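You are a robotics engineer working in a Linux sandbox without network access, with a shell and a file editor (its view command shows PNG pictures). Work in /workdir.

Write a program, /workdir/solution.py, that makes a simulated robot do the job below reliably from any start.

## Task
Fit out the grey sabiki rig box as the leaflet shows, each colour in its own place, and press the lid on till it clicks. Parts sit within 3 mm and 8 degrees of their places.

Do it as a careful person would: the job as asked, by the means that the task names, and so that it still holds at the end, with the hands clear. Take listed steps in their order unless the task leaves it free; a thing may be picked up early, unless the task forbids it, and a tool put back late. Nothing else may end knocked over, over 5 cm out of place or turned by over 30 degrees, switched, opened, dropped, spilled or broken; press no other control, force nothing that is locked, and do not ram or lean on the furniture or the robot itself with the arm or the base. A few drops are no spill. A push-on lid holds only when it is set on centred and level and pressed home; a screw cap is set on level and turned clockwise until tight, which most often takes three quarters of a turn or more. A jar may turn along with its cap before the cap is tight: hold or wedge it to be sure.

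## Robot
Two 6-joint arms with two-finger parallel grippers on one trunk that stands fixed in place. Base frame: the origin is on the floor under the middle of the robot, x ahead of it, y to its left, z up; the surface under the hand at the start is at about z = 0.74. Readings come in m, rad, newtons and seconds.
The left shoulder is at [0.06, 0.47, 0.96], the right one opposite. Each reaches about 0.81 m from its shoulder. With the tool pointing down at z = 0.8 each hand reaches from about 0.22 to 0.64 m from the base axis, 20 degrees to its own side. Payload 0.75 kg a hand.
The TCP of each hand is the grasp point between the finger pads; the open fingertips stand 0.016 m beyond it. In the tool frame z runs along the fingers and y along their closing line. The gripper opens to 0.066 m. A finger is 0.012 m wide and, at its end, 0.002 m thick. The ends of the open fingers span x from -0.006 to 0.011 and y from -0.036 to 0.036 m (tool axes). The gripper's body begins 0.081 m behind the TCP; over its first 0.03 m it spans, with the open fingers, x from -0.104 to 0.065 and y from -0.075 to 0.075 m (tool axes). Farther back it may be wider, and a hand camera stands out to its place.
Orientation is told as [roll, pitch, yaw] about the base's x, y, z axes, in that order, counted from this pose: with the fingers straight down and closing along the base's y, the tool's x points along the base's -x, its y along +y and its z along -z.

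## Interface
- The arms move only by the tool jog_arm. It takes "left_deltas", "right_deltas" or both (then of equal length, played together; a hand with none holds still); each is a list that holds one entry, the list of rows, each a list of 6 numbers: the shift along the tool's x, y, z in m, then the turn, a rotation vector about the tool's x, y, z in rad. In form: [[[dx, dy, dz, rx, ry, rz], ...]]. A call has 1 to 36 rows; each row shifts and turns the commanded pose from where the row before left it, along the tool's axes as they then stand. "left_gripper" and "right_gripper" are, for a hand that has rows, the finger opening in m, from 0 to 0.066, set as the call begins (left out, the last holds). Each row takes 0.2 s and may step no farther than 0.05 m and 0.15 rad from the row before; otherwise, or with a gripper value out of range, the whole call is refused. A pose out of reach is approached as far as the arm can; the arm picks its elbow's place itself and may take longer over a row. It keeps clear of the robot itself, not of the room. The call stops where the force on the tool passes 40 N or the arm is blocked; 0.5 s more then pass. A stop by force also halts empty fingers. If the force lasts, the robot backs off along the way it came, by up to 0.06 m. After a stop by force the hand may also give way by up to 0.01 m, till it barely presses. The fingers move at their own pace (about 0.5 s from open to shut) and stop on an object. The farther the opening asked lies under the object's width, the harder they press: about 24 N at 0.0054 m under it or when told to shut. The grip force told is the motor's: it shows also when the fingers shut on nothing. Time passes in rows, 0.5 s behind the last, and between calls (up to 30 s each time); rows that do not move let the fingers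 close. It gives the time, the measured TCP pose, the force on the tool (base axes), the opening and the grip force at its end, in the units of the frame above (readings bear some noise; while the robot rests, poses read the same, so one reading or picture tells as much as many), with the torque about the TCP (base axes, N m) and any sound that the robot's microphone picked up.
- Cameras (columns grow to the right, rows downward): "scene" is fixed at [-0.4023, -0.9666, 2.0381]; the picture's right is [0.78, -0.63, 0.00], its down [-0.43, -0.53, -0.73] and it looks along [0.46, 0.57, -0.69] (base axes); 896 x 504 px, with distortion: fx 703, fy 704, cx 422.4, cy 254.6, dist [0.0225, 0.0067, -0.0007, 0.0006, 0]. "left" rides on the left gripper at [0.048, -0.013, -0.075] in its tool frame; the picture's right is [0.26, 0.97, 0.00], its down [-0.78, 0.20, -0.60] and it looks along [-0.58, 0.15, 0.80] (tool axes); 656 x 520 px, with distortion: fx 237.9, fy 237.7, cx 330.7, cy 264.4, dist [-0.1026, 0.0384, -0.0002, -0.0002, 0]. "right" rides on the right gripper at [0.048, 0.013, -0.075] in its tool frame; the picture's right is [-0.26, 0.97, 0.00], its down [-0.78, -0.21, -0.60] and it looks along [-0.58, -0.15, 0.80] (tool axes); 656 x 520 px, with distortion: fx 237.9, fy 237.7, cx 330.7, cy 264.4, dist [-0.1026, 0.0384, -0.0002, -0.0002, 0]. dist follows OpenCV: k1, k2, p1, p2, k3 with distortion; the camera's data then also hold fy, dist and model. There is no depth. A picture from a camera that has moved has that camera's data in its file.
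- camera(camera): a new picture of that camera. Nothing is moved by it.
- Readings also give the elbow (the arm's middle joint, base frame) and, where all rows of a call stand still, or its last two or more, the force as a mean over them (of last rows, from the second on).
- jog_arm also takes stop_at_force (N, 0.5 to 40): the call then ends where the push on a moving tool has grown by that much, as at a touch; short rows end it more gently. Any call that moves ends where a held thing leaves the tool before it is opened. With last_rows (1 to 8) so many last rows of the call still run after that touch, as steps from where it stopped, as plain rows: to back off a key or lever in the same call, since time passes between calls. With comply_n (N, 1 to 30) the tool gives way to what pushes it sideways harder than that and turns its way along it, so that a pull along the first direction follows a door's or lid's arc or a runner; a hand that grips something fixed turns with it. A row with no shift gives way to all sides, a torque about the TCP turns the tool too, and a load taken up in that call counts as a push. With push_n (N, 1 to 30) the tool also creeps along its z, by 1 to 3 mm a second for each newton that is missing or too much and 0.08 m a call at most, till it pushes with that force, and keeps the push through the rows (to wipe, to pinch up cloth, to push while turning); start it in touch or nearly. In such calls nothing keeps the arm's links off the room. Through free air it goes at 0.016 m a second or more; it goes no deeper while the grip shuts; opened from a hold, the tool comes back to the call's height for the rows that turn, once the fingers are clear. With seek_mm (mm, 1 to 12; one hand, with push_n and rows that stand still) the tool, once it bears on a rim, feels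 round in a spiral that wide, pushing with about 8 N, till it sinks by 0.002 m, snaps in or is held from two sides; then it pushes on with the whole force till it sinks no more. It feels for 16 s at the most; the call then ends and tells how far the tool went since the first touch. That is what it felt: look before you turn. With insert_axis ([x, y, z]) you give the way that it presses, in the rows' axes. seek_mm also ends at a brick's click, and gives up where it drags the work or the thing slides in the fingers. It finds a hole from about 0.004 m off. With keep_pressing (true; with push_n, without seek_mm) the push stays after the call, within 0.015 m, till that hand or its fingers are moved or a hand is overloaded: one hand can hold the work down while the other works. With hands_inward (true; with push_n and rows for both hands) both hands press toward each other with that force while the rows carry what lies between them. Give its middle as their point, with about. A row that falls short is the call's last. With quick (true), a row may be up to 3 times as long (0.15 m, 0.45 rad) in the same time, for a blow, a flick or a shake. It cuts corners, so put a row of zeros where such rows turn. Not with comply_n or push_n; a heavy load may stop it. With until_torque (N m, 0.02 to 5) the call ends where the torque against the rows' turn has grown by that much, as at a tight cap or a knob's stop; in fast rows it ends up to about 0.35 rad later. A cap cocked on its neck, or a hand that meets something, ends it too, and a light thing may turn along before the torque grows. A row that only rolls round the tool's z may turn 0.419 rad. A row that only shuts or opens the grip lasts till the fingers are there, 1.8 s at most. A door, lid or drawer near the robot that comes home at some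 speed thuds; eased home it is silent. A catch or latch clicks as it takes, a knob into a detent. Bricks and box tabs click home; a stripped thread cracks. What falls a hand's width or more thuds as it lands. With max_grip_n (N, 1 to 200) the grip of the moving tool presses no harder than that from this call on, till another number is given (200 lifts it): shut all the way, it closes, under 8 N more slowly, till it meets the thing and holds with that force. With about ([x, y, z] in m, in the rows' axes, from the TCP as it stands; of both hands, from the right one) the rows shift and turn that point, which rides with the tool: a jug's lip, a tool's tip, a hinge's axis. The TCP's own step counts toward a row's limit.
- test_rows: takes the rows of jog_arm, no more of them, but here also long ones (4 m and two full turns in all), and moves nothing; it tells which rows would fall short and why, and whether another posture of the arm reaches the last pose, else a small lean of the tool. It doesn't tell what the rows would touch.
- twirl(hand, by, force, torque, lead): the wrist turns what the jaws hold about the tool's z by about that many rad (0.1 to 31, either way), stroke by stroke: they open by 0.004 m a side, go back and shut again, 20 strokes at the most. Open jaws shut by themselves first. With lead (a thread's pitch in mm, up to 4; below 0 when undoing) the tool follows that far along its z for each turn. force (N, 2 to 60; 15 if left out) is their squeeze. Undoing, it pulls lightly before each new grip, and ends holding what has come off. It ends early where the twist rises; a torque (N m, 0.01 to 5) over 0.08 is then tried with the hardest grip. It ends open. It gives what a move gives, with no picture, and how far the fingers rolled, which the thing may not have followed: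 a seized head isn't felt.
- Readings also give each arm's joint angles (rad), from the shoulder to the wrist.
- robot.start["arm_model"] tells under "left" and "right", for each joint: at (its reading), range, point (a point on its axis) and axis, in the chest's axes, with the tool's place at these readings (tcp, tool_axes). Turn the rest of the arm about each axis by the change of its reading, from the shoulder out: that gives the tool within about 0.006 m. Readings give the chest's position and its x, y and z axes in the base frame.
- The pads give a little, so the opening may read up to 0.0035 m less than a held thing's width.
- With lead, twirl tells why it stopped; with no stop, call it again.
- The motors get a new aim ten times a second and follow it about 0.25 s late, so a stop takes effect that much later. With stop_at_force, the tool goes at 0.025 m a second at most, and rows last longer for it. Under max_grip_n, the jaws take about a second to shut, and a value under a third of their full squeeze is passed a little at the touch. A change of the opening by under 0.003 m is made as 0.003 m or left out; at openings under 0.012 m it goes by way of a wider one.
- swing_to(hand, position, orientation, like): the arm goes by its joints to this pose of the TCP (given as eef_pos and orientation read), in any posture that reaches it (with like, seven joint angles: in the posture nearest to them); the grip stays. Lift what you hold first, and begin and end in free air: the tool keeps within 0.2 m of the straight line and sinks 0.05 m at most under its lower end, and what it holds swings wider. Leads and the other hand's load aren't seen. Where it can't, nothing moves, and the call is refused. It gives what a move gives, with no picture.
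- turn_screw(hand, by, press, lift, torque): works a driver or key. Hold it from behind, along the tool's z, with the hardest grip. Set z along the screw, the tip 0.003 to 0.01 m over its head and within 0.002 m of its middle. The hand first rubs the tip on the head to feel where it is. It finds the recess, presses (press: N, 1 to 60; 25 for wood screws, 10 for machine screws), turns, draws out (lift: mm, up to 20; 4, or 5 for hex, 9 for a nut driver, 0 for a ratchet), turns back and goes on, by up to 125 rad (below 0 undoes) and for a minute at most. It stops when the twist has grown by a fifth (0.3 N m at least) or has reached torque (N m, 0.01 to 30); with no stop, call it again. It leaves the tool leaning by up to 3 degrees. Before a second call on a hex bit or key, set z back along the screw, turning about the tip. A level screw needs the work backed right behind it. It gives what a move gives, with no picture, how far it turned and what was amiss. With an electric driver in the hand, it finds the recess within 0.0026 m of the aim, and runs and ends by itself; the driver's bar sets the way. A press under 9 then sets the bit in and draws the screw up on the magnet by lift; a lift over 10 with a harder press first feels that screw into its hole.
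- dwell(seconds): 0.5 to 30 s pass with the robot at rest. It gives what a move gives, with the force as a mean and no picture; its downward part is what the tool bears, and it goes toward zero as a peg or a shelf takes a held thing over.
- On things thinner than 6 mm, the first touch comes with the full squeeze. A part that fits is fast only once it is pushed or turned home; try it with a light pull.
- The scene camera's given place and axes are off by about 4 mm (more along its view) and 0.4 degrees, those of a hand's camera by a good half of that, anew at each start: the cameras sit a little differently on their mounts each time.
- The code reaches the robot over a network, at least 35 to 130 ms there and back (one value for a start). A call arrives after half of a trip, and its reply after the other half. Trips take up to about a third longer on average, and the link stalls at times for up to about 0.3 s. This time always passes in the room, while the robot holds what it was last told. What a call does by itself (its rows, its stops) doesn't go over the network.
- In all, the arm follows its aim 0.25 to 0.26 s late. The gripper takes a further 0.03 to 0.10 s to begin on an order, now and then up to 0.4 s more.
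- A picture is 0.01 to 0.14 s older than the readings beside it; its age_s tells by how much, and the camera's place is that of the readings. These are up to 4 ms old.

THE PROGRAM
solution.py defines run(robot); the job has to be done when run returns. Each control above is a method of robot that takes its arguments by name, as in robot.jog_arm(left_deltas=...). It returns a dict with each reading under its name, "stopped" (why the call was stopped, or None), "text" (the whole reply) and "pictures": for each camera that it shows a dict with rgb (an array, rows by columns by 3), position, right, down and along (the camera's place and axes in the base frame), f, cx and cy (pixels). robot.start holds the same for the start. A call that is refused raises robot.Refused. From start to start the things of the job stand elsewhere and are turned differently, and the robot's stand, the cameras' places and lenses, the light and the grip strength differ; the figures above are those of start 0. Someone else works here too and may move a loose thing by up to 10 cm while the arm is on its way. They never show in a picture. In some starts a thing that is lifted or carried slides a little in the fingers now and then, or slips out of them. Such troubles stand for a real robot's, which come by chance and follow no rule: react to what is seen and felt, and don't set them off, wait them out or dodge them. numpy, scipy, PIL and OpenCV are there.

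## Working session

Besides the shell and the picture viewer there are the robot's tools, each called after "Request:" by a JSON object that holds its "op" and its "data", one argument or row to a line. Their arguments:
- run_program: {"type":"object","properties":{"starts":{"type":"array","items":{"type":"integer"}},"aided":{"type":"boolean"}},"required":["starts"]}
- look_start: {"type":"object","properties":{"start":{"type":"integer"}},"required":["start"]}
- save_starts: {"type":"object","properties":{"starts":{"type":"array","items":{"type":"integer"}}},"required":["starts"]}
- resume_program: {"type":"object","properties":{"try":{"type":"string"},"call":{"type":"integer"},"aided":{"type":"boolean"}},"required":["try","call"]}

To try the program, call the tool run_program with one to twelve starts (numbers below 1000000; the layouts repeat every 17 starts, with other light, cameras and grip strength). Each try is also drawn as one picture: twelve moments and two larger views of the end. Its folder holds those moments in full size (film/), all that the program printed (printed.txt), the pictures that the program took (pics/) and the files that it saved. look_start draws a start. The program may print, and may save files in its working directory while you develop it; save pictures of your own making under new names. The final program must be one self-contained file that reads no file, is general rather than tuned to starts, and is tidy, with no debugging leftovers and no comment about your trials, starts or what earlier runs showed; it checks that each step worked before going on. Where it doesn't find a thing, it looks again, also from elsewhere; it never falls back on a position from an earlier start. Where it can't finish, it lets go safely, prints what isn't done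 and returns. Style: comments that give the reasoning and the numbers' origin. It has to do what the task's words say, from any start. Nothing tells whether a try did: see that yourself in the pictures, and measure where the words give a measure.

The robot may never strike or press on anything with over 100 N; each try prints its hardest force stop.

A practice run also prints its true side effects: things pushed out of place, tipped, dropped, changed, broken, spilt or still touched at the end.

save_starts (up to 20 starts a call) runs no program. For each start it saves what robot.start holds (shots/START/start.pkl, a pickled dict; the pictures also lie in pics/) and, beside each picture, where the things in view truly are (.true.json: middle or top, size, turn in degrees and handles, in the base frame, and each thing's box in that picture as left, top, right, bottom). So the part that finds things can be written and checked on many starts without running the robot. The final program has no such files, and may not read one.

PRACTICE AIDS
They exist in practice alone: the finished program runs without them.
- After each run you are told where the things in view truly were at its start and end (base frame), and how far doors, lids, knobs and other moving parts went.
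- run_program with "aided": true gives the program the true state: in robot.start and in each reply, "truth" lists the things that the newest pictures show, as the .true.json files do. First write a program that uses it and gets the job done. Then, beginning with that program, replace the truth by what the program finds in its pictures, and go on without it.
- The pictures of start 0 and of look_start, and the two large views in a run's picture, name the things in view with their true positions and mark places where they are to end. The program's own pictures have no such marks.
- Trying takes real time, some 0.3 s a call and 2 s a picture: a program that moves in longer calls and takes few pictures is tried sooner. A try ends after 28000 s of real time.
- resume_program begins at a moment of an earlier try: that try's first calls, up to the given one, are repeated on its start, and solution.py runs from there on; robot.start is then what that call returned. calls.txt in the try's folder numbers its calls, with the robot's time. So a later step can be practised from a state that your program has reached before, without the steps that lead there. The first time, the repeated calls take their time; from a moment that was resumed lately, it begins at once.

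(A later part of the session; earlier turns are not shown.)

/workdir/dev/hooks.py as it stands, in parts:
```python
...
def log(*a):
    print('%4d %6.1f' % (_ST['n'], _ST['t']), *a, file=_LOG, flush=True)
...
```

```bash
cd /workdir; grep -vE "^ +[0-9]+ +[0-9.]+ (first|mount)" runs/011_start13/log.txt | sed -n 22,140p | cut -c1-190 | sed 's/  */ /g'
```

```text
left_mean force: [1.59, -0.87, 0.38]
left_moment: [0.01, 0.05, 0.0]
left_finger_gap: 0.066
left_finger_force: 0.1
left_joint angles: [0.525, -0.23, 0.0, 2.04, 0.0, 1.351, 0.524]
left_elbow: [0.0511, 0.475, 1.266]
right_eef_pos: [0.2993, -0.3304, 0.9952]
right_orientation: [-0.012, 0.017, 0.002]
right_force: [1.6, 1.6, 0.0]
right_mean force: [1.16, 0.74, 0.23]
right_moment: [0.02, 0.04, -0.02]
right_finger_gap: 0.0204
right_finger_force: 0.1
right_joint angles: [0.529, -0.23, 0.0, 2.039, -0.002, 1.354, 0.525]
right_elbow: [0.0509, -0.4751, 1.266]
right joints allow a turn about the tool's z of: [2.443, -3.491]
chest position: [0.0001, -0.0, 0.9599]
chest axes: [[1.0, 0.0, 0.0], [0.0, 1.0, 0.0], [0.0, 0.0, 1.0]]
 3 15.1 fingers r 20.0 -> 20.4 N 0.1 {}
 5 16.7 fingers r 66.0 -> 66.0 N 0.1 {}
 7 18.1 fingers l 20.0 -> 19.9 N 0.1 {}
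 9 19.8 fingers l 66.0 -> 65.5 N 0.0 {}
 11 23.5 land l at [-54.7 211.5 221.2] off (-0.1 -0.7 1.2 | -0.1 -0.1 0.1) lag [-1 3 1 -3 3 -1] sag [ 0 5 10 0 -2 -2] F [0.7, -0.2, 1.7] gap 65.5
 11 23.5 travel l [-55. 212. 220.] z [ 0. 0. -1.] q [0.62 0.28 1.45 0.01 1.4 0.61]
 12 23.5 look l score 0.58 news (-10.6 -4.8 3.2 | -4.0 2.0 -1.2) off (-10.6 -5.5 4.4 | -4.1 1.9 -1.0)
 13 27.4 land l at [ 18.6 262.1 133.1] off (-0.2 -0.0 -0.4 | 0.1 -0.1 0.0) lag [4 4 4 1 1 1] sag [ 1 4 9 0 -1 1] F [-0.1, -0.6, 1.4] gap 65.5
 13 27.4 travel l [ 19. 262. 133.] z [ 0.09 0. -1. ] q [ 0.47 0.46 1.49 -0.12 1.12 0.52]
 14 27.4 look l score 0.45 news (-2.2 3.9 0.6 | 0.3 0.1 0.1) off (-2.4 3.9 0.2 | 0.4 0.1 0.2)
 14 27.4 winders True [('pur', 253), ('blu', 185), ('tea', 355), ('gre', 287), ('yel', 151), ('ora', 321), ('red', 219)]
 15 33.3 land l at [-184.5 314.8 240.7] off (0.4 -0.3 1.3 | -0.4 -0.2 -0.1) lag [-4 1 2 0 1 -1] sag [ 2 4 10 -2 -2 3] F [0.5, -0.1, 1.7] gap 65.5
 15 33.3 travel l [-185. 315. 239.] z [-0.03 -0.07 -1. ] q [ 0.53 -0.25 2.04 0.01 1.35 0.52]
 16 36.5 land r at [ -86.6 -261.1 222.2] off (0.5 0.5 2.2 | 0.2 -0.4 0.1) lag [-2 1 1 3 1 -5] sag [ 0 5 10 0 -2 -2] F [-0.7, -0.3, 0.4] gap 66.0
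 16 36.5 travel r [ -87. -262. 220.] z [ 0. 0. -1.] q [ 0.59 0.12 1.68 -0.01 1.35 0.59]
 17 36.5 look r score 0.68 news (-14.4 3.7 4.7 | 3.2 -3.1 -3.1) off (-13.9 4.2 6.9 | 3.4 -3.5 -3.0)
 18 40.1 land r at [ 9.7 -262.2 223.7] off (0.8 -0.6 -1.2 | -0.2 0.2 -0.4) lag [ 2 7 -2 0 5 1] sag [ 0 2 9 -1 -2 -2] F [-0.6, -0.5, 1.0] gap 66.0
 18 40.1 travel r [ 9. -262. 225.] z [ 0.17 0. -0.98] q [ 0.5 0.39 1.3 -0.11 1.38 0.47]
 19 40.1 look r score 0.74 news (1.2 1.4 -1.9 | 0.2 0.0 0.5) off (2.0 0.9 -3.2 | 0.0 0.2 0.1)
 20 44.5 land r at [ 3.3 -232.8 189.3] off (-0.0 -1.2 -0.1 | 0.2 0.1 -0.1) lag [-1 3 3 5 0 -2] sag [ 0 5 6 -2 0 1] F [-0.6, 0.2, 1.2] gap 66.0
 20 44.5 travel r [ 3. -232. 189.] z [ 0.71 0. -0.71] q [ 0.7 0.23 1.85 -0.92 0.68 1.3 ]
 21 44.5 look r score 0.74 news (-2.7 1.8 1.4 | 0.3 0.4 0.5) off (-2.7 0.6 1.3 | 0.5 0.4 0.4)
 22 49.1 land r at [ 5.3 -42.4 197.2] off (0.1 -0.8 -2.1 | -0.1 0.2 0.0) lag [-4 4 6 7 -2 -4] sag [ 0 4 8 0 -2 1] F [-0.2, 0.6, 1.1] gap 66.0
 22 49.1 travel r [ 5. -42. 199.] z [ 0.64 0. -0.77] q [ 0.95 0.72 0.96 -0.64 1.18 1.1 ]
 23 49.1 look r score 0.82 news (3.5 0.3 3.2 | 0.1 0.2 -0.2) off (3.6 -0.5 1.1 | -0.0 0.5 -0.2)
 24 53.0 land r at [-138. -10.2 233.9] off (-2.2 1.4 9.0 | 0.7 -0.1 0.3) lag [ 0 32 -10 3 11 -7] sag [-1 4 10 2 -4 0] F [1.7, 5.2, 1.4] gap 66.0
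 24 53.0 travel r [-136. -12. 225.] z [ 0.26 0. -0.97] q [ 1.1 0.65 0.85 -0.25 1.59 1.05]
 25 53.0 look r score 0.69 news (-0.9 0.2 0.9 | -0.1 0.0 -0.0) off (-3.1 1.5 9.9 | 0.6 -0.0 0.3)
 25 53.0 pick sinker rack ('left', np.int64(0), np.float64(29.8)) cost 0.03
 26 58.1 land r at [-183.6 -333.1 238.5] off (-0.4 -2.0 -2.9 | -0.3 0.2 0.0) lag [ 0 1 2 -2 4 -2] sag [ 1 -1 1 5 4 -2] F [-0.2, 0.1, 1.7] gap 66.0
 26 58.1 travel r [-183. -331. 241.] z [ 0.06 0.06 -1. ] q [ 0.53 -0.24 2.04 -0. 1.35 0.53]
 27 63.5 land l at [-140.1 71.3 73. ] off (-0.1 0.1 -0.8 | 0.3 -0.1 -0.1) lag [-1 5 1 -1 2 4] sag [-1 2 9 1 -2 -1] F [0.3, -1.3, 0.9] gap 43.7
 27 63.5 travel l [-140. 71. 74.] z [ 0. 0. -1.] q [ 0.98 0.59 1.48 -0.08 1.07 -0.56]
 28 63.5 look l score 0.71 news (-3.7 2.6 -1.3 | -0.0 0.0 0.1) off (-3.7 2.6 -2.1 | 0.3 -0.1 -0.0)
 28 63.5 see sinker rack False 0.24/385 0.30/354 moved (0.0 0.0 0.0 | 0.0 0.0 0.0) at [-140. 75. 15.]
 28 63.5 pick sinker rack ('left', np.int64(0), np.float64(29.8)) cost -0.47
 29 67.9 land l at [-136.8 117.7 74.1] off (0.2 -0.5 0.3 | -0.0 0.1 0.1) lag [ 2 5 -2 -2 5 3] sag [ 1 4 8 -2 -2 0] F [-0.3, -1.1, 1.2] gap 43.7
 29 67.9 travel l [-137. 118. 74.] z [ 0. 0. -1.] q [ 0.91 0.5 1.64 -0.07 1.01 -0.64]
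 30 67.9 look l score 0.68 news (0.0 0.4 -0.3 | 0.0 0.1 0.0) off (0.3 -0.1 0.0 | -0.0 0.2 0.2)
 30 67.9 see sinker rack True 0.88/342 0.90/416 moved (-0.5 0.0 -0.4 | 0.4 0.9 0.0) at [-137.5 122. 14.6]
 31 70.7 land l at [-137.8 118.4 49.9] off (-0.6 0.2 -0.4 | 0.1 0.3 0.1) lag [ 1 6 -2 1 9 1] sag [0 5 6 0 0 0] F [0.0, 0.1, 0.2] gap 43.7
 32 70.7 look l score 0.69 news (-0.1 -0.3 -0.0 | -0.1 0.0 0.0) off (-0.7 -0.1 -0.4 | 0.0 0.4 0.1)
 32 70.7 see sinker rack True 0.81/356 0.82/435 moved (-0.2 0.0 -0.0 | -0.2 1.0 0.0) at [-137.7 122.1 14.5]
 33 74.6 move l at [-135.8 118.9 36. ] off (1.3 0.7 0.0 | -0.0 -0.2 0.3) lag [ 0 5 0 -4 3 7] sag [ 0 6 5 3 3 -1] F [0.4, -0.8, 0.7] gap 43.7
 34 76.3 fingers l 0.0 -> 29.3 N 33.2 {'max_grip_n': 200}
 35 76.3 look l score 0.66 news (-0.4 -0.2 -0.2 | -0.0 0.1 -0.0) off (1.1 0.7 -0.2 | -0.1 -0.1 0.1)
 35 76.3 see sinker rack True 0.75/327 moved (1.1 0.2 0.2 | -0.1 0.8 -0.1) at [-136.7 122.2 14.7]
 36 78.4 move l at [-134. 117.9 55.9] off (1.9 -1.0 2.1 | -0.2 -0.5 -0.1) lag [ 0 34 8 2 -2 -3] sag [ 0 6 5 3 3 -1] F [1.8, -1.0, -2.2] gap 29.3
 36 78.4 berth (array([-31.5, 58. , 19. ]), np.True_)
 37 83.5 land l at [-29.5 55. 73.5] off (0.5 1.0 -2.1 | 0.2 0.0 -0.1) lag [ 1 9 0 4 5 -1] sag [ 0 6 5 3 3 -1] F [0.5, 0.2, 0.2] gap 29.3
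 37 83.5 travel l [-30. 54. 76.] z [ 0. -0. -1.] q [ 0.83 0.91 0.88 -0.07 1.36 -0.71]
 38 83.5 look l score 0.74 news (-0.2 -0.1 -0.2 | 0.1 0.2 0.1) off (0.3 0.8 -2.3 | 0.3 0.2 -0.0)
 38 83.5 load True 0.81/326 0.81/326 0.81/326 0.81/326 0.81/326 0.81/326 0.81/326 from seat (0.2 -0.1 -0.3 | 0.2 0.3 0.2) at [-29.8 58.5 52.5]
 39 87.0 land l at [-30.1 54.6 61.4] off (-0.1 0.7 -0.9 | 0.1 0.1 0.3) lag [ 0 9 1 -2 6 -1] sag [-1 8 5 2 3 -2] F [0.5, -0.1, 1.0] gap 29.3
 40 87.0 look l score 0.72 news (-0.1 -0.3 0.4 | -0.0 0.0 0.0) off (-0.2 0.3 -0.5 | 0.1 0.1 0.3)
 40 87.0 load True 0.82/326 0.82/326 0.82/326 0.82/326 0.82/326 0.82/326 0.82/326 from seat (0.2 -0.1 -0.3 | 0.2 0.3 0.2) at [-30.3 57.7 41. ]
 40 87.0 lined up True part off (1.2 -0.3 22.0 | 0.1 0.2 0.3)
 41 92.1 move l at [-29.5 53.8 55.7] off (0.5 -0.1 -0.2 | -0.1 -0.1 -0.1) lag [-1 9 0 6 4 0] sag [-1 9 6 2 3 0] F [1.0, 0.0, 1.0] gap 29.3
 41 92.1 passes (1.5 -0.6 16.0 | 0.0 0.0 0.0) True part off (2.0 -0.8 15.8 | -0.1 -0.1 -0.1)
 42 93.4 move l at [-31.3 55. 50.2] off (-0.6 0.4 -3.1 | 0.1 0.1 0.1) lag [-3 11 4 2 1 -1] sag [-1 9 6 2 3 0] F [0.9, -1.1, -0.1] gap 29.3
 42 93.4 passes (0.8 0.0 13.5 | 0.0 0.0 0.0) True part off (0.1 0.4 10.4 | 0.1 0.1 0.1)
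 43 94.8 move l at [-31. 54.6 46.9] off (-0.3 0.1 -1.5 | -0.0 0.1 -0.2) lag [-1 10 2 2 4 0] sag [-1 9 6 2 3 0] F [0.6, -0.7, 0.4] gap 29.3
 43 94.8 passes (0.8 0.0 8.5 | 0.0 0.0 0.0) True part off (0.4 0.1 7.0 | -0.0 0.1 -0.2)
 44 96.0 move l at [-31.5 54.3 48.5] off (2.5 -0.2 1.4 | -0.2 -0.4 0.1) lag [-5 48 -5 -1 4 -3] sag [-1 9 6 2 3 0] F [4.0, -4.2, -2.4] gap 29.3
 44 96.0 passes (-2.5 0.0 7.2 | 0.0 0.0 0.0) True part off (0.1 -0.3 8.6 | -0.2 -0.4 0.1)
 45 97.4 move l at [-32.1 55.3 41.7] off (1.3 0.8 0.3 | -0.3 -0.1 0.1) lag [-7 6 4 1 1 -2] sag [-1 9 6 2 3 0] F [0.6, 0.8, 2.9] gap 29.3
 45 97.4 passes (-1.9 0.0 1.5 | 0.0 0.0 0.0) True part off (-0.7 0.6 1.8 | -0.3 -0.1 0.1)
 46 98.6 fingers l 43.8 -> 44.2 N 0.1 {}
 47 100.7 move l at [-32.7 53. 67.6] off (1.2 -0.9 2.8 | -0.2 -0.4 -0.1) lag [-1 45 8 0 0 0] sag [-1 9 6 2 3 0] F [0.7, -0.7, -2.1] gap 44.2
 48 100.7 look l score 0.65 news (-0.1 -0.8 0.3 | 0.0 0.1 -0.1) off (1.1 -1.7 3.1 | -0.2 -0.3 -0.2)
 48 100.7 see sinker rack True 0.86/397 0.85/365 moved (-0.1 -0.2 0.5 | 0.6 0.6 0.3) at [-31.6 57.8 19.5]
 48 100.7 == FIT sinker rack True (-0.1 -0.2 0.5 | 0.6 0.6 0.3)
 48 100.7 pick 16 mm sinker ('left', np.int64(478), np.float64(16.0)) cost 0.05
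 49 107.1 land l at [-152.2 267.7 88. ] off (1.6 -0.3 2.3 | -0.2 -0.5 0.2) lag [ 1 3 -2 -4 5 8] sag [-1 9 6 2 3 0] F [0.2, 0.1, 1.2] gap 30.3
 49 107.1 travel l [-154. 268. 86.] z [ 0.07 -0.11 -0.99] q [ 0.62 0.11 2.22 0.01 0.69 -0.46]
 50 107.1 look l score 0.73 news (1.3 -0.1 1.2 | -0.1 -0.1 -0.1) off (3.0 -0.3 3.5 | -0.3 -0.5 0.1)
 50 107.1 see 16 mm sinker True 0.73/91 0.73/91 moved (-0.1 -0.1 -0.1 | -0.2 0.1 -0.0) at [-155.1 269.9 24.4]
 51 109.7 land l at [-153.8 267.4 62.9] off (0.1 -0.6 0.3 | 0.0 -0.2 -0.1) lag [-1 4 -2 -7 4 10] sag [-1 5 5 0 2 3] F [0.1, -0.7, 1.9] gap 30.3
 52 109.7 look l score 0.72 news (0.0 -0.1 0.4 | -0.1 -0.0 -0.0) off (0.1 -0.7 0.6 | -0.0 -0.2 -0.1)
 52 109.7 see 16 mm sinker True 0.69/104 0.71/108 moved (0.1 0.0 -0.2 | -0.2 -0.1 0.1) at [-155. 269.9 24.3]
 53 113.6 move l at [-153. 269.6 43.8] off (0.9 1.6 -0.3 | 0.1 -0.1 0.3) lag [ 0 4 0 -12 2 15] sag [ 0 4 5 -2 1 5] F [0.3, -0.3, 1.2] gap 30.3
 54 114.8 fingers l 0.0 -> 14.9 N 33.0 {'max_grip_n': 200}
 55 114.8 look l score 0.75 news (-0.1 0.0 0.0 | -0.1 0.0 0.0) off (0.2 0.5 -0.1 | -0.4 0.1 -0.3)
 55 114.8 see 16 mm sinker True 0.64/72 moved (0.5 -0.3 0.0 | -0.4 1.0 0.1) at [-154.5 269.6 24.3]
 56 116.9 move l at [-153.2 268.3 62.1] off (0.4 -0.2 0.1 | 0.1 0.0 -0.3) lag [ 1 27 8 -1 1 -1] sag [ 0 4 5 -2 1 5] F [0.1, -0.1, -3.5] gap 14.9
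 56 116.9 berth (array([-31.3, 26.2, 32.2]), np.True_)
 57 123.0 land l at [-31.3 25.6 87.5] off (-0.9 0.8 -3.4 | 0.3 0.2 -0.4) lag [-2 8 2 2 4 0] sag [ 0 4 5 -2 1 5] F [1.6, -0.8, 1.2] gap 14.9
 57 123.0 travel l [-30. 25. 91.] z [ 0.06 -0.11 -0.99] q [ 0.86 0.88 0.9 -0.04 1.26 -0.17]
 58 123.0 look l score 0.58 news (-0.3 0.4 -0.2 | 0.1 0.0 -0.0) off (-1.1 1.2 -3.6 | 0.4 0.2 -0.5)
 58 123.0 load True 0.60/96 0.60/97 0.58/108 0.47/105 0.59/108 0.48/109 0.58/94 from seat (-0.3 0.1 -0.0 | 0.4 -1.1 -0.1) at [-32.3 27.3 67.6]
 58 123.0 see sinker rack True 0.76/317 moved (0.1 0.1 -0.3 | -0.2 -0.1 -0.1) at [-31.5 57.9 19.2]
 59 125.7 land l at [-29.9 25.9 76.3] off (0.7 1.2 -1.3 | -0.0 0.1 -0.2) lag [-5 7 5 4 1 -6] sag [ 1 6 7 -2 1 3] F [-0.6, 0.0, 0.7] gap 14.9
 60 125.7 look l score 0.57 news (-1.5 -0.4 -0.9 | 0.1 0.1 -0.1) off (-0.8 0.8 -2.2 | 0.1 0.2 -0.3)
 60 125.7 load True 0.53/103 0.54/100 0.56/101 0.37/82 0.52/103 0.36/82 0.51/105 from seat (-0.1 0.2 -0.1 | -0.0 -0.7 -0.0) at [-32.2 27.3 55.8]
 60 125.7 see sinker rack True 0.75/297 moved (0.0 -0.0 -0.2 | -0.2 -0.2 -0.2) at [-31.5 57.9 18.9]
 61 128.6 land l at [-31.8 24.3 77.2] off (-1.1 -0.5 -0.3 | -0.1 0.3 -0.2) lag [ 2 7 3 1 5 -1] sag [ 0 7 10 0 -1 -1] F [-0.1, 0.8, 0.3] gap 14.9
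 62 128.6 look l score 0.57 news (0.0 0.6 -0.8 | 0.2 0.0 -0.0) off (-1.1 0.1 -1.1 | 0.1 0.3 -0.2)
 62 128.6 load True 0.64/103 0.64/100 0.66/98 0.40/79 0.65/102 0.39/93 0.66/99 from seat (-0.1 0.0 -0.1 | 0.5 -0.7 -0.1) at [-32.7 26.4 56.7]
 62 128.6 see sinker rack True 0.76/298 moved (0.1 0.0 -0.1 | -0.1 -0.1 -0.1) at [-31.4 57.9 18.8]
 63 131.2 land l at [-29.9 25.2 78.3] off (0.9 0.3 0.9 | 0.0 -0.1 -0.0) lag [-3 8 0 5 7 -8] sag [ 0 8 10 2 1 -3] F [0.4, 0.0, 0.7] gap 14.9
 64 131.2 look l score 0.57 news (-0.5 -0.8 -0.4 | 0.0 -0.0 -0.1) off (0.4 -0.5 0.4 | 0.0 -0.1 -0.1)
```

View /workdir/runs/011_start13/film.png

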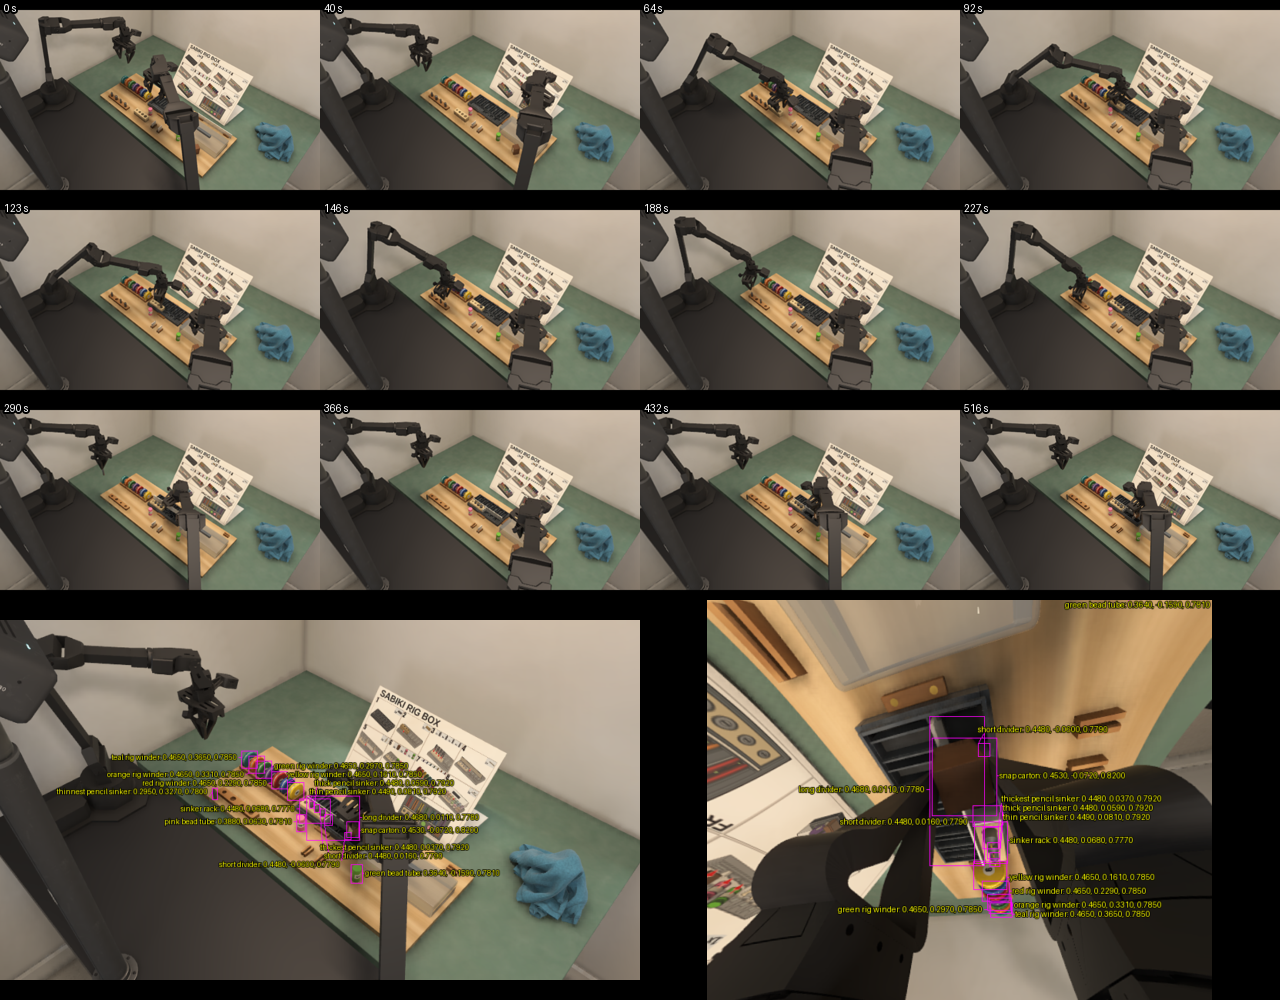

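```bash
cd /workdir && ls -l --time-style=full-iso runs/011_start13/ runs/011_start5 | cut -c24-; ls -l --time-style=full-iso runs/011_start5/pics/*.png | awk '{print $7,$9}' | sed -n '1~12p' | cut -c1-8,19-; ls runs/011_start5/pics/*.png | wc -l;  ls runs/011_start13/pics/*.png | wc -l; head -5 runs/011_start5/calls.txt | cut -c1-200; uptime; ps aux --sort=-%cpu | head -5 | cut -c1-200
```

```text
t    5233 1970-01-01 00:00:00.000000000 +0000 calls.txt
t    4096 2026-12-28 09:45:04.106232389 +0000 film
t 1299066 1970-01-01 00:00:00.000000000 +0000 film.png
t   61480 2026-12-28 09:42:37.490232389 +0000 log.txt
t   12288 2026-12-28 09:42:36.500931135 +0000 pics
t     743 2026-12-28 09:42:37.490232389 +0000 printed.txt
t  688886 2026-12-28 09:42:37.506232389 +0000 rec.pkl
t   88205 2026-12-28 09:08:23.953793901 +0000 solution.py



t   10587 1970-01-01 00:00:00.000000000 +0000 calls.txt
t    4096 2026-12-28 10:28:50.970232389 +0000 film
t 1406208 1970-01-01 00:00:00.000000000 +0000 film.png
t  122057 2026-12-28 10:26:58.022232389 +0000 log.txt
t   16384 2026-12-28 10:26:57.178475526 +0000 pics
t     898 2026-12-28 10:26:58.022232389 +0000 printed.txt
t 1369120 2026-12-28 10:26:58.054232389 +0000 rec.pkl
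t   88205 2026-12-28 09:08:24.066996579 +0000 solution.py
00:00:00 runs/011_start5/pics/000_left.png
00:00:00 runs/011_start5/pics/029_right.png
00:00:00 runs/011_start5/pics/077_left.png
00:00:00 runs/011_start5/pics/114_left.png
00:00:00 runs/011_start5/pics/151_left.png
00:00:00 runs/011_start5/pics/183_left.png
00:00:00 runs/011_start5/pics/223_right.png
00:00:00 runs/011_start5/pics/274_right.png
00:00:00 runs/011_start5/pics/334_left.png
00:00:00 runs/011_start5/pics/377_right.png
00:00:00 runs/011_start5/pics/426_right.png
00:00:00 runs/011_start5/pics/465_right.png
00:00:00 runs/011_start5/pics/500_right.png
00:00:00 runs/011_start5/pics/550_right.png
00:00:00 runs/011_start5/pics/590_right.png
171
96
1 3.4 s swing_to
2 4.6 s swing_to
3 16.4 s jog_arm
4 16.5 s camera
5 18.2 s jog_arm
 10:31:54 up  4:26,  0 users,  load average: 0.00, 0.02, 0.00
USER       PID %CPU %MEM    VSZ   RSS TTY      STAT START   TIME COMMAND
root        51  0.4  0.0      0     0 ?        S    06:05   1:09 [kswapd0]
root         1  0.2  0.2  63124 11796 ?        S<Ll 06:05   0:42 /process_api --firecracker-init --addr 0.0.0.0:2024 --max-ws-buffer-size 32768 --block-local-connections --log-vsock-port 5002 --contro
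root     19801  0.1  0.0      0     0 ?        I    10:31   0:00 [kdamond.0]
```

```bash
cd /workdir && cat > dev/lg.sh <<'E'
#!/bin/bash
# lg.sh run start from to [pattern]
awk -v a=$3 -v b=$4 '$1+0>=a && $1+0<=b && $1 ~ /^[0-9]+$/' /workdir/runs/$1_start$2/log.txt | grep -E "${5:-.}" | cut -c1-230 | sed -E 's/  */ /g; s/np\.(int|float)64//g; s/^ ?([0-9]+) [0-9.]+ /\1 /; s/-0\.0/0/g; s/\b0\.0\b/0/g; s/\[ /[/g'
E
chmod +x dev/lg.sh; dev/lg.sh 011 13 64 274 "FIT|PRINT|pick|load|lined|passes|fingers|SOUND|STOP"
```

```text
64 load True 0.69/96 0.69/96 0.70/94 0.37/84 0.70/96 0.41/94 0.69/96 from seat (-0.3 0.1 0.1 | 0.4 -1.1 -0.1) at [-30.9 25.8 58.1]
64 lined up True part off (0.5 -0.7 26.3 | -0.2 -0.3 -0.1)
65 passes (0 0 19.0 | 0 0 0) True part off (1.0 -0.2 19.4 | -0.2 -0.2 0.3)
66 passes (0 0 0.5 | 0 0 0) True part off (0 0 1.0 | -0.2 0.1 0.4)
67 fingers l 30.0 -> 29.8 N 0.3 {}
69 == FIT 16 mm sinker True (-0.8 -0.4 0.7 | 0.2 -0.4 0)
69 pick 14 mm sinker ('left', (192), (14.0)) cost 0.03
75 fingers l 0 -> 12.7 N 32.7 {'max_grip_n': 200}
79 load True 0.68/70 0.67/70 0.68/70 0.55/77 0.67/70 0.60/73 0.60/76 from seat (-0.4 0 0 | 0.1 -1.5 0) at [-32.4 49. 68.8]
81 load True 0.60/66 0.62/66 0.61/68 0.34/64 0.62/66 0.62/68 0.61/67 from seat (-0.3 0.1 0 | 0 -1.5 0) at [-34.4 50.1 55.9]
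83 load True 0.65/68 0.63/69 0.58/70 0.38/63 0.60/73 0.65/68 0.60/73 from seat (-0.4 0 0 | 0 -1.5 0) at [-31.6 47.4 59.8]
85 load True 0.66/68 0.69/67 0.68/66 0.44/57 0.68/68 0.69/66 0.70/67 from seat (-0.3 0.1 0 | 0 -1.3 0) at [-30.6 48.5 58.1]
87 load True 0.64/67 0.66/67 0.65/66 0.37/60 0.65/66 0.66/65 0.62/59 from seat (-0.3 0 -0.1 | 0.1 -1.5 0) at [-33.3 47.2 56.6]
87 lined up True part off (-1.1 -1.2 24.2 | -0.4 0.6 0.2)
88 passes (0 0 19.0 | 0 0 0) True part off (0.5 0.4 20.2 | 0.1 -0.1 0.1)
89 passes (0 0 -0.5 | 0 0 0) True part off (0.1 0.2 1.1 | -0.2 0 0.1)
90 fingers l 28.0 -> 27.8 N 0 {}
92 == FIT 14 mm sinker True (0.5 0.2 0.6 | 0.1 -0.2 0)
92 pick 12 mm sinker ('left', (384), (12.0)) cost 0.01
98 fingers l 0 -> 10.6 N 32.6 {'max_grip_n': 200}
102 load True 0.54/62 0.54/63 0.48/65 0.41/71 0.55/63 0.52/67 0.52/69 from seat (-0.2 0.1 0.1 | -0.5 -1.2 0) at [-34.9 69.9 69.5]
104 load True 0.60/63 0.50/63 0.57/66 0.34/47 0.52/63 0.50/54 0.38/66 from seat (0.2 -0.3 0.2 | 0.6 -0.2 0) at [-33.9 70.4 57.7]
104 lined up True part off (-0.4 0.1 24.8 | 0.1 1.5 -0.1)
105 passes (0 0 19.0 | 0 0 0) True part off (-0.4 0 18.9 | 0.1 -0.1 -0.1)
106 passes (0 0 -0.5 | 0 0 0) True part off (0.3 0.7 0.9 | 0 0.3 0.2)
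107 fingers l 22.0 -> 21.6 N 0 {}
109 == FIT 12 mm sinker True (1.3 0.8 0.7 | -0.4 -0.3 -0.1)
109 pick 10 mm sinker ('left', (384), (10.0)) cost 0.01
115 fingers l 0 -> 8.5 N 32.8 {'max_grip_n': 200}
119 load True 0.62/59 0.63/59 0.62/63 0.49/69 0.63/65 0.61/62 0.60/66 from seat (-0.7 0 0 | -0.3 -1.8 0) at [-33.4 93.1 71.1]
121 load True 0.54/60 0.53/58 0.54/57 0.27/50 0.55/60 0.54/58 0.51/39 from seat (-0.1 -0.1 0.2 | 0.3 0 0) at [-33.6 93.4 58.5]
121 lined up True part off (0.4 0.4 25.1 | 1.3 1.1 -0.4)
122 passes (0 0 19.0 | 0 0 0) True part off (-0.3 -0.3 18.4 | -0.1 0.2 0.2)
123 passes (0 0 -0.5 | 0 0 0) True part off (0.7 -0.3 0.4 | 0.1 0.1 -0.3)
124 fingers l 24.0 -> 23.6 N 0 {}
126 pick 10 mm sinker ('left', (386), (10.0)) cost 0.03
132 fingers l 0 -> 8.1 N 33.2 {'max_grip_n': 200}
134 PRINT 10 mm sinker: it slipped out of the fingers
134 PRINT 10 mm sinker: no truth
134 PRINT 10 mm sinker: no truth
134 PRINT 10 mm sinker: no truth
134 PRINT 10 mm sinker: no truth
134 == FIT 10 mm sinker False None
134 pick long divider ('right', (390), (3.0)) cost 0.41
141 fingers r 0 -> 1.8 N 33.3 {'max_grip_n': 200}
145 load True 0.84/156 0.85/152 0.84/156 0.84/157 0.85/152 0.84/157 0.84/158 0.85/153 0.84/154 0.84/153 from seat (0 0 0 | 0 0.2 0.2) at [-11.8 -3.6 56.5]
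147 load True 0.93/158 0.94/159 0.95/161 0.94/162 0.94/159 0.95/161 0.94/164 0.94/164 0.94/163 0.94/164 from seat (-0.2 0 0.2 | -0.2 -0.7 -0.1) at [-10.3 -1.9 47.6]
147 lined up True part off (0.7 -1.9 27.6 | -3.0 -0.4 0)
148 passes (0 -1.8 19.8 | -2.2 0 0) True part off (-0.7 -2.8 17.8 | -2.0 0.1 0.2)
149 passes (0 2.4 19.0 | -2.2 0 0) True part off (0.7 1.3 18.8 | -2.0 0.2 0.1)
151 passes (0 2.2 13.0 | 0 0 0) True part off (1.6 -0.7 13.3 | -0.1 -0.1 -0.1)
153 passes (0 1.0 2.0 | 0 0 0) True part off (1.4 -0.1 1.2 | 0 -0.1 0.2)
154 passes (0 0 -0.5 | 0 0 0) True part off (-0.5 0.4 -0.8 | 0.2 -0.2 0.3)
155 fingers r 17.0 -> 16.8 N 0.1 {}
157 == FIT long divider True (-1.1 0.1 0.6 | 0.9 3.9 0.1)
157 pick short divider ('left', (91), (3.0)) cost 0.62
159 SOUND heard: thud
165 fingers l 0 -> 1.8 N 33.2 {'max_grip_n': 200}
169 load True 0.83/19 0.81/15 0.74/22 0.65/24 0.71/20 0.84/18 0.81/15 0.84/19 0.47/37 0.84/18 from seat (0 -0.1 0 | 0.6 0.1 0.3) at [-29.7 7.9 59.6]
171 load True 0.80/20 0.78/18 0.80/21 0.73/21 0.69/19 0.81/20 0.73/20 0.83/18 0.66/20 0.85/19 SLIPPED from seat (-0.7 0 1.2 | 0.6 0.7 0.3) at [-30.9 5.6 41.4]
173 load True 0.88/16 0.83/18 0.82/20 0.68/23 0.72/19 0.79/17 0.68/16 0.88/17 0.87/20 0.80/17 from seat (0 0 0 | 0.1 0 0) at [-29.7 5.3 44. ]
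173 lined up True part off (1.8 -0.7 23.0 | -0.3 -0.1 -0.3)
174 passes (1.5 -0.1 16.0 | 0 0 0) True part off (3.0 1.1 16.7 | 0.4 -0.2 0.4)
175 passes (0.8 0 13.5 | 0 0 0) True part off (0.3 -0.3 12.5 | 0.3 0 -0.1)
176 passes (0.8 0 8.5 | 0 0 0) True part off (0.1 0.6 7.0 | 0.4 0 -0.1)
178 passes (-2.5 0 7.2 | 0 0 0) True part off (0 0.2 6.5 | -0.3 -0.2 0.4)
179 passes (-2.5 0 3.5 | 0 0 0) True part off (-1.3 0.1 4.1 | 0 -0.1 -0.1)
180 fingers l 7.0 -> 7.6 N 0 {}
182 == FIT short divider True (-0.3 -1.4 0.1 | 2.2 -0.7 0)
182 pick short divider ('right', (94), (3.0)) cost 0.07
190 fingers r 0 -> 1.8 N 32.7 {'max_grip_n': 200}
194 load True 0.87/39 0.87/39 0.87/39 0.74/41 0.87/39 0.87/39 0.87/39 from seat (0 0.1 0 | -0.5 0.4 0) at [-28.6 -73.3 58.8]
196 load True 0.86/49 0.86/49 0.87/49 0.84/46 0.87/50 0.87/49 0.87/50 from seat (0 0.1 0 | -0.5 0.5 -0.2) at [-31. -69.4 42.9]
198 load True 0.86/50 0.87/50 0.86/50 0.81/55 0.87/50 0.86/50 0.86/50 from seat (0.1 0.2 -0.2 | -0.7 0.6 -0.3) at [-30.6 -71.5 42.4]
200 load True 0.87/49 0.87/49 0.87/50 0.81/46 0.87/50 0.87/49 0.87/50 from seat (0.1 0.1 0 | -0.6 0.6 -0.3) at [-30.1 -68.7 44.2]
202 load True 0.88/49 0.87/48 0.88/50 0.80/46 0.88/50 0.88/49 0.88/50 from seat (0 0.1 -0.1 | -0.6 0.6 -0.2) at [-29.7 -70.6 42.3]
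202 lined up True part off (1.8 0.4 21.3 | 0 -0.1 0.1)
203 passes (1.5 0.8 16.0 | 0 0 0) True part off (1.2 1.6 15.8 | 0 -0.1 0.2)
204 passes (0.8 0 13.5 | 0 0 0) True part off (-0.4 2.0 13.0 | 0.1 0.3 0.1)
205 passes (0.8 0 8.5 | 0 0 0) True part off (1.3 0.4 9.5 | 0.1 -0.2 0)
206 passes (-2.5 0 7.2 | 0 0 0) True part off (-1.2 -0.3 2.4 | 0.2 -0.1 -0.4)
207 passes (-2.5 0 2.5 | 0 0 0) True part off (-1.2 -0.3 2.4 | 0.1 -0.1 -0.2)
209 passes (-0.8 0 -0.5 | 0 0 0) True part off (-0.2 0.8 -0.6 | 0.1 0 -0.2)
210 fingers r 17.0 -> 16.8 N 0 {}
212 == FIT short divider True (0.5 -0.1 -0.4 | -0.8 -0.1 -0.4)
212 pick snap carton ('right', (0), (28.4)) cost 0.03
218 fingers r 0 -> 28.2 N 7.6 {'max_grip_n': 8}
222 load True 0.61/101 0.62/102 0.62/102 0.62/102 0.62/102 0.62/102 0.62/102 from seat (-0.2 -0.1 0.3 | 0.1 0.2 0.1) at [-32.7 -90.5 66.6]
224 load True 0.65/102 0.65/102 0.65/102 0.66/102 0.65/102 0.66/102 0.65/102 from seat (-0.2 -0.1 0.3 | 0.1 0.2 0.1) at [-31.1 -89.2 51.6]
224 lined up True part off (0.4 1.3 23.6 | -0.1 0 -0.1)
225 passes (0.8 1.0 16.0 | 0 0 0) True part off (0.5 1.8 15.2 | -0.1 0 -0.1)
226 passes (0.4 0 13.5 | 0 0 0) True part off (-0.9 0.4 10.2 | -0.1 0.1 -0.1)
227 passes (0.4 0 8.5 | 0 0 0) True part off (-0.1 1.2 7.1 | 0.1 -0.1 0.3)
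228 passes (-0.8 0 7.2 | 0 0 0) True part off (-0.6 0.7 5.4 | 0 -0.1 0)
229 passes (-0.8 0 2.5 | 0 0 0) True part off (-0.9 1.0 1.7 | 0 0.1 0)
230 passes (-0.2 0 -0.5 | 0 0 0) True part off (-0.6 1.3 -0.8 | 0.2 -0.1 0.2)
231 fingers r 42.4 -> 42.1 N 0.2 {}
233 pick snap carton ('right', (94), (28.4)) cost 0.05
239 fingers r 0 -> 28.1 N 8.0 {'max_grip_n': 8}
243 load True 0.36/109 0.34/109 0.41/128 0.35/107 0.62/99 0.64/101 0.66/102 SLIPPED from seat (-6.4 -0.3 6.5 | 0.5 -7.1 -0.1) at [-30.1 -82.5 63.4]
245 load True 0.65/101 0.65/101 0.65/101 0.65/102 0.65/101 0.65/101 0.65/101 from seat (-0.3 -0.1 0.6 | 0 0.2 0) at [-30. -90.4 68.9]
247 load True 0.64/101 0.65/102 0.64/101 0.65/102 0.65/102 0.64/101 0.64/102 from seat (-0.2 0 0.5 | 0.2 0.3 0.2) at [-30.9 -89.2 51.3]
247 lined up True part off (0.6 1.3 23.3 | -0.1 -0.3 -0.3)
248 passes (0.8 1.0 16.0 | 0 0 0) True part off (0.5 1.9 16.2 | 0.3 -0.3 0)
249 passes (0.4 0 13.5 | 0 0 0) True part off (-0.9 -0.9 10.7 | -0.1 0.2 0)
250 passes (0.4 0 8.5 | 0 0 0) True part off (0 -0.1 7.6 | 0.1 -0.1 0)
251 passes (-0.8 0 7.2 | 0 0 0) True part off (-1.6 -0.1 6.2 | 0 0.1 -0.1)
252 passes (-0.8 0 2.5 | 0 0 0) True part off (-0.6 0.2 0.9 | 0.1 -0.2 0.1)
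253 passes (-0.2 0 -0.5 | 0 0 0) True part off (0.2 0.9 -0.2 | 0.1 -0.2 -0.2)
254 fingers r 42.4 -> 42.1 N 0.1 {}
256 pick snap carton ('right', (94), (28.4)) cost 0.05
262 fingers r 0 -> 28.8 N 5.2 {'max_grip_n': 8}
266 load True 0.37/110 0.38/110 0.43/108 0.43/106 0.47/99 0.52/98 0.47/87 SLIPPED from seat (-5.6 0.7 4.7 | -0.9 -9.3 -0.4) at [-31.9 -82.8 67. ]
268 load True 0.39/98 0.40/97 0.49/114 0.49/114 0.50/112 0.51/113 0.50/101 SLIPPED from seat (-0.1 1.2 0.2 | -1.9 0.2 0.6) at [-32.2 -89.6 68.8]
270 load True 0.38/111 0.38/111 0.39/110 0.39/111 0.39/112 0.39/112 0.40/108 from seat (-0.2 -0.1 -0.4 | 0.1 -0.5 -0.4) at [-27.9 -87.8 59.9]
272 load True 0.46/119 0.49/118 0.49/119 0.49/121 0.54/133 0.54/135 0.53/118 SLIPPED from seat (5.3 0.5 -3.4 | -0.5 9.9 -0.2) at [-33. -93.1 57.7]
272 lined up False part off (-1.5 -2.6 29.7 | -10.3 0.3 -0.4)
274 load True 0.34/127 0.36/108 0.40/146 0.34/152 0.45/123 0.51/156 0.53/141 SLIPPED from seat (5.2 1.1 2.5 | -0.6 11.3 -0.4) at [-32.2 -94.8 59.8]
274 PRINT snap carton: it does not go in
```

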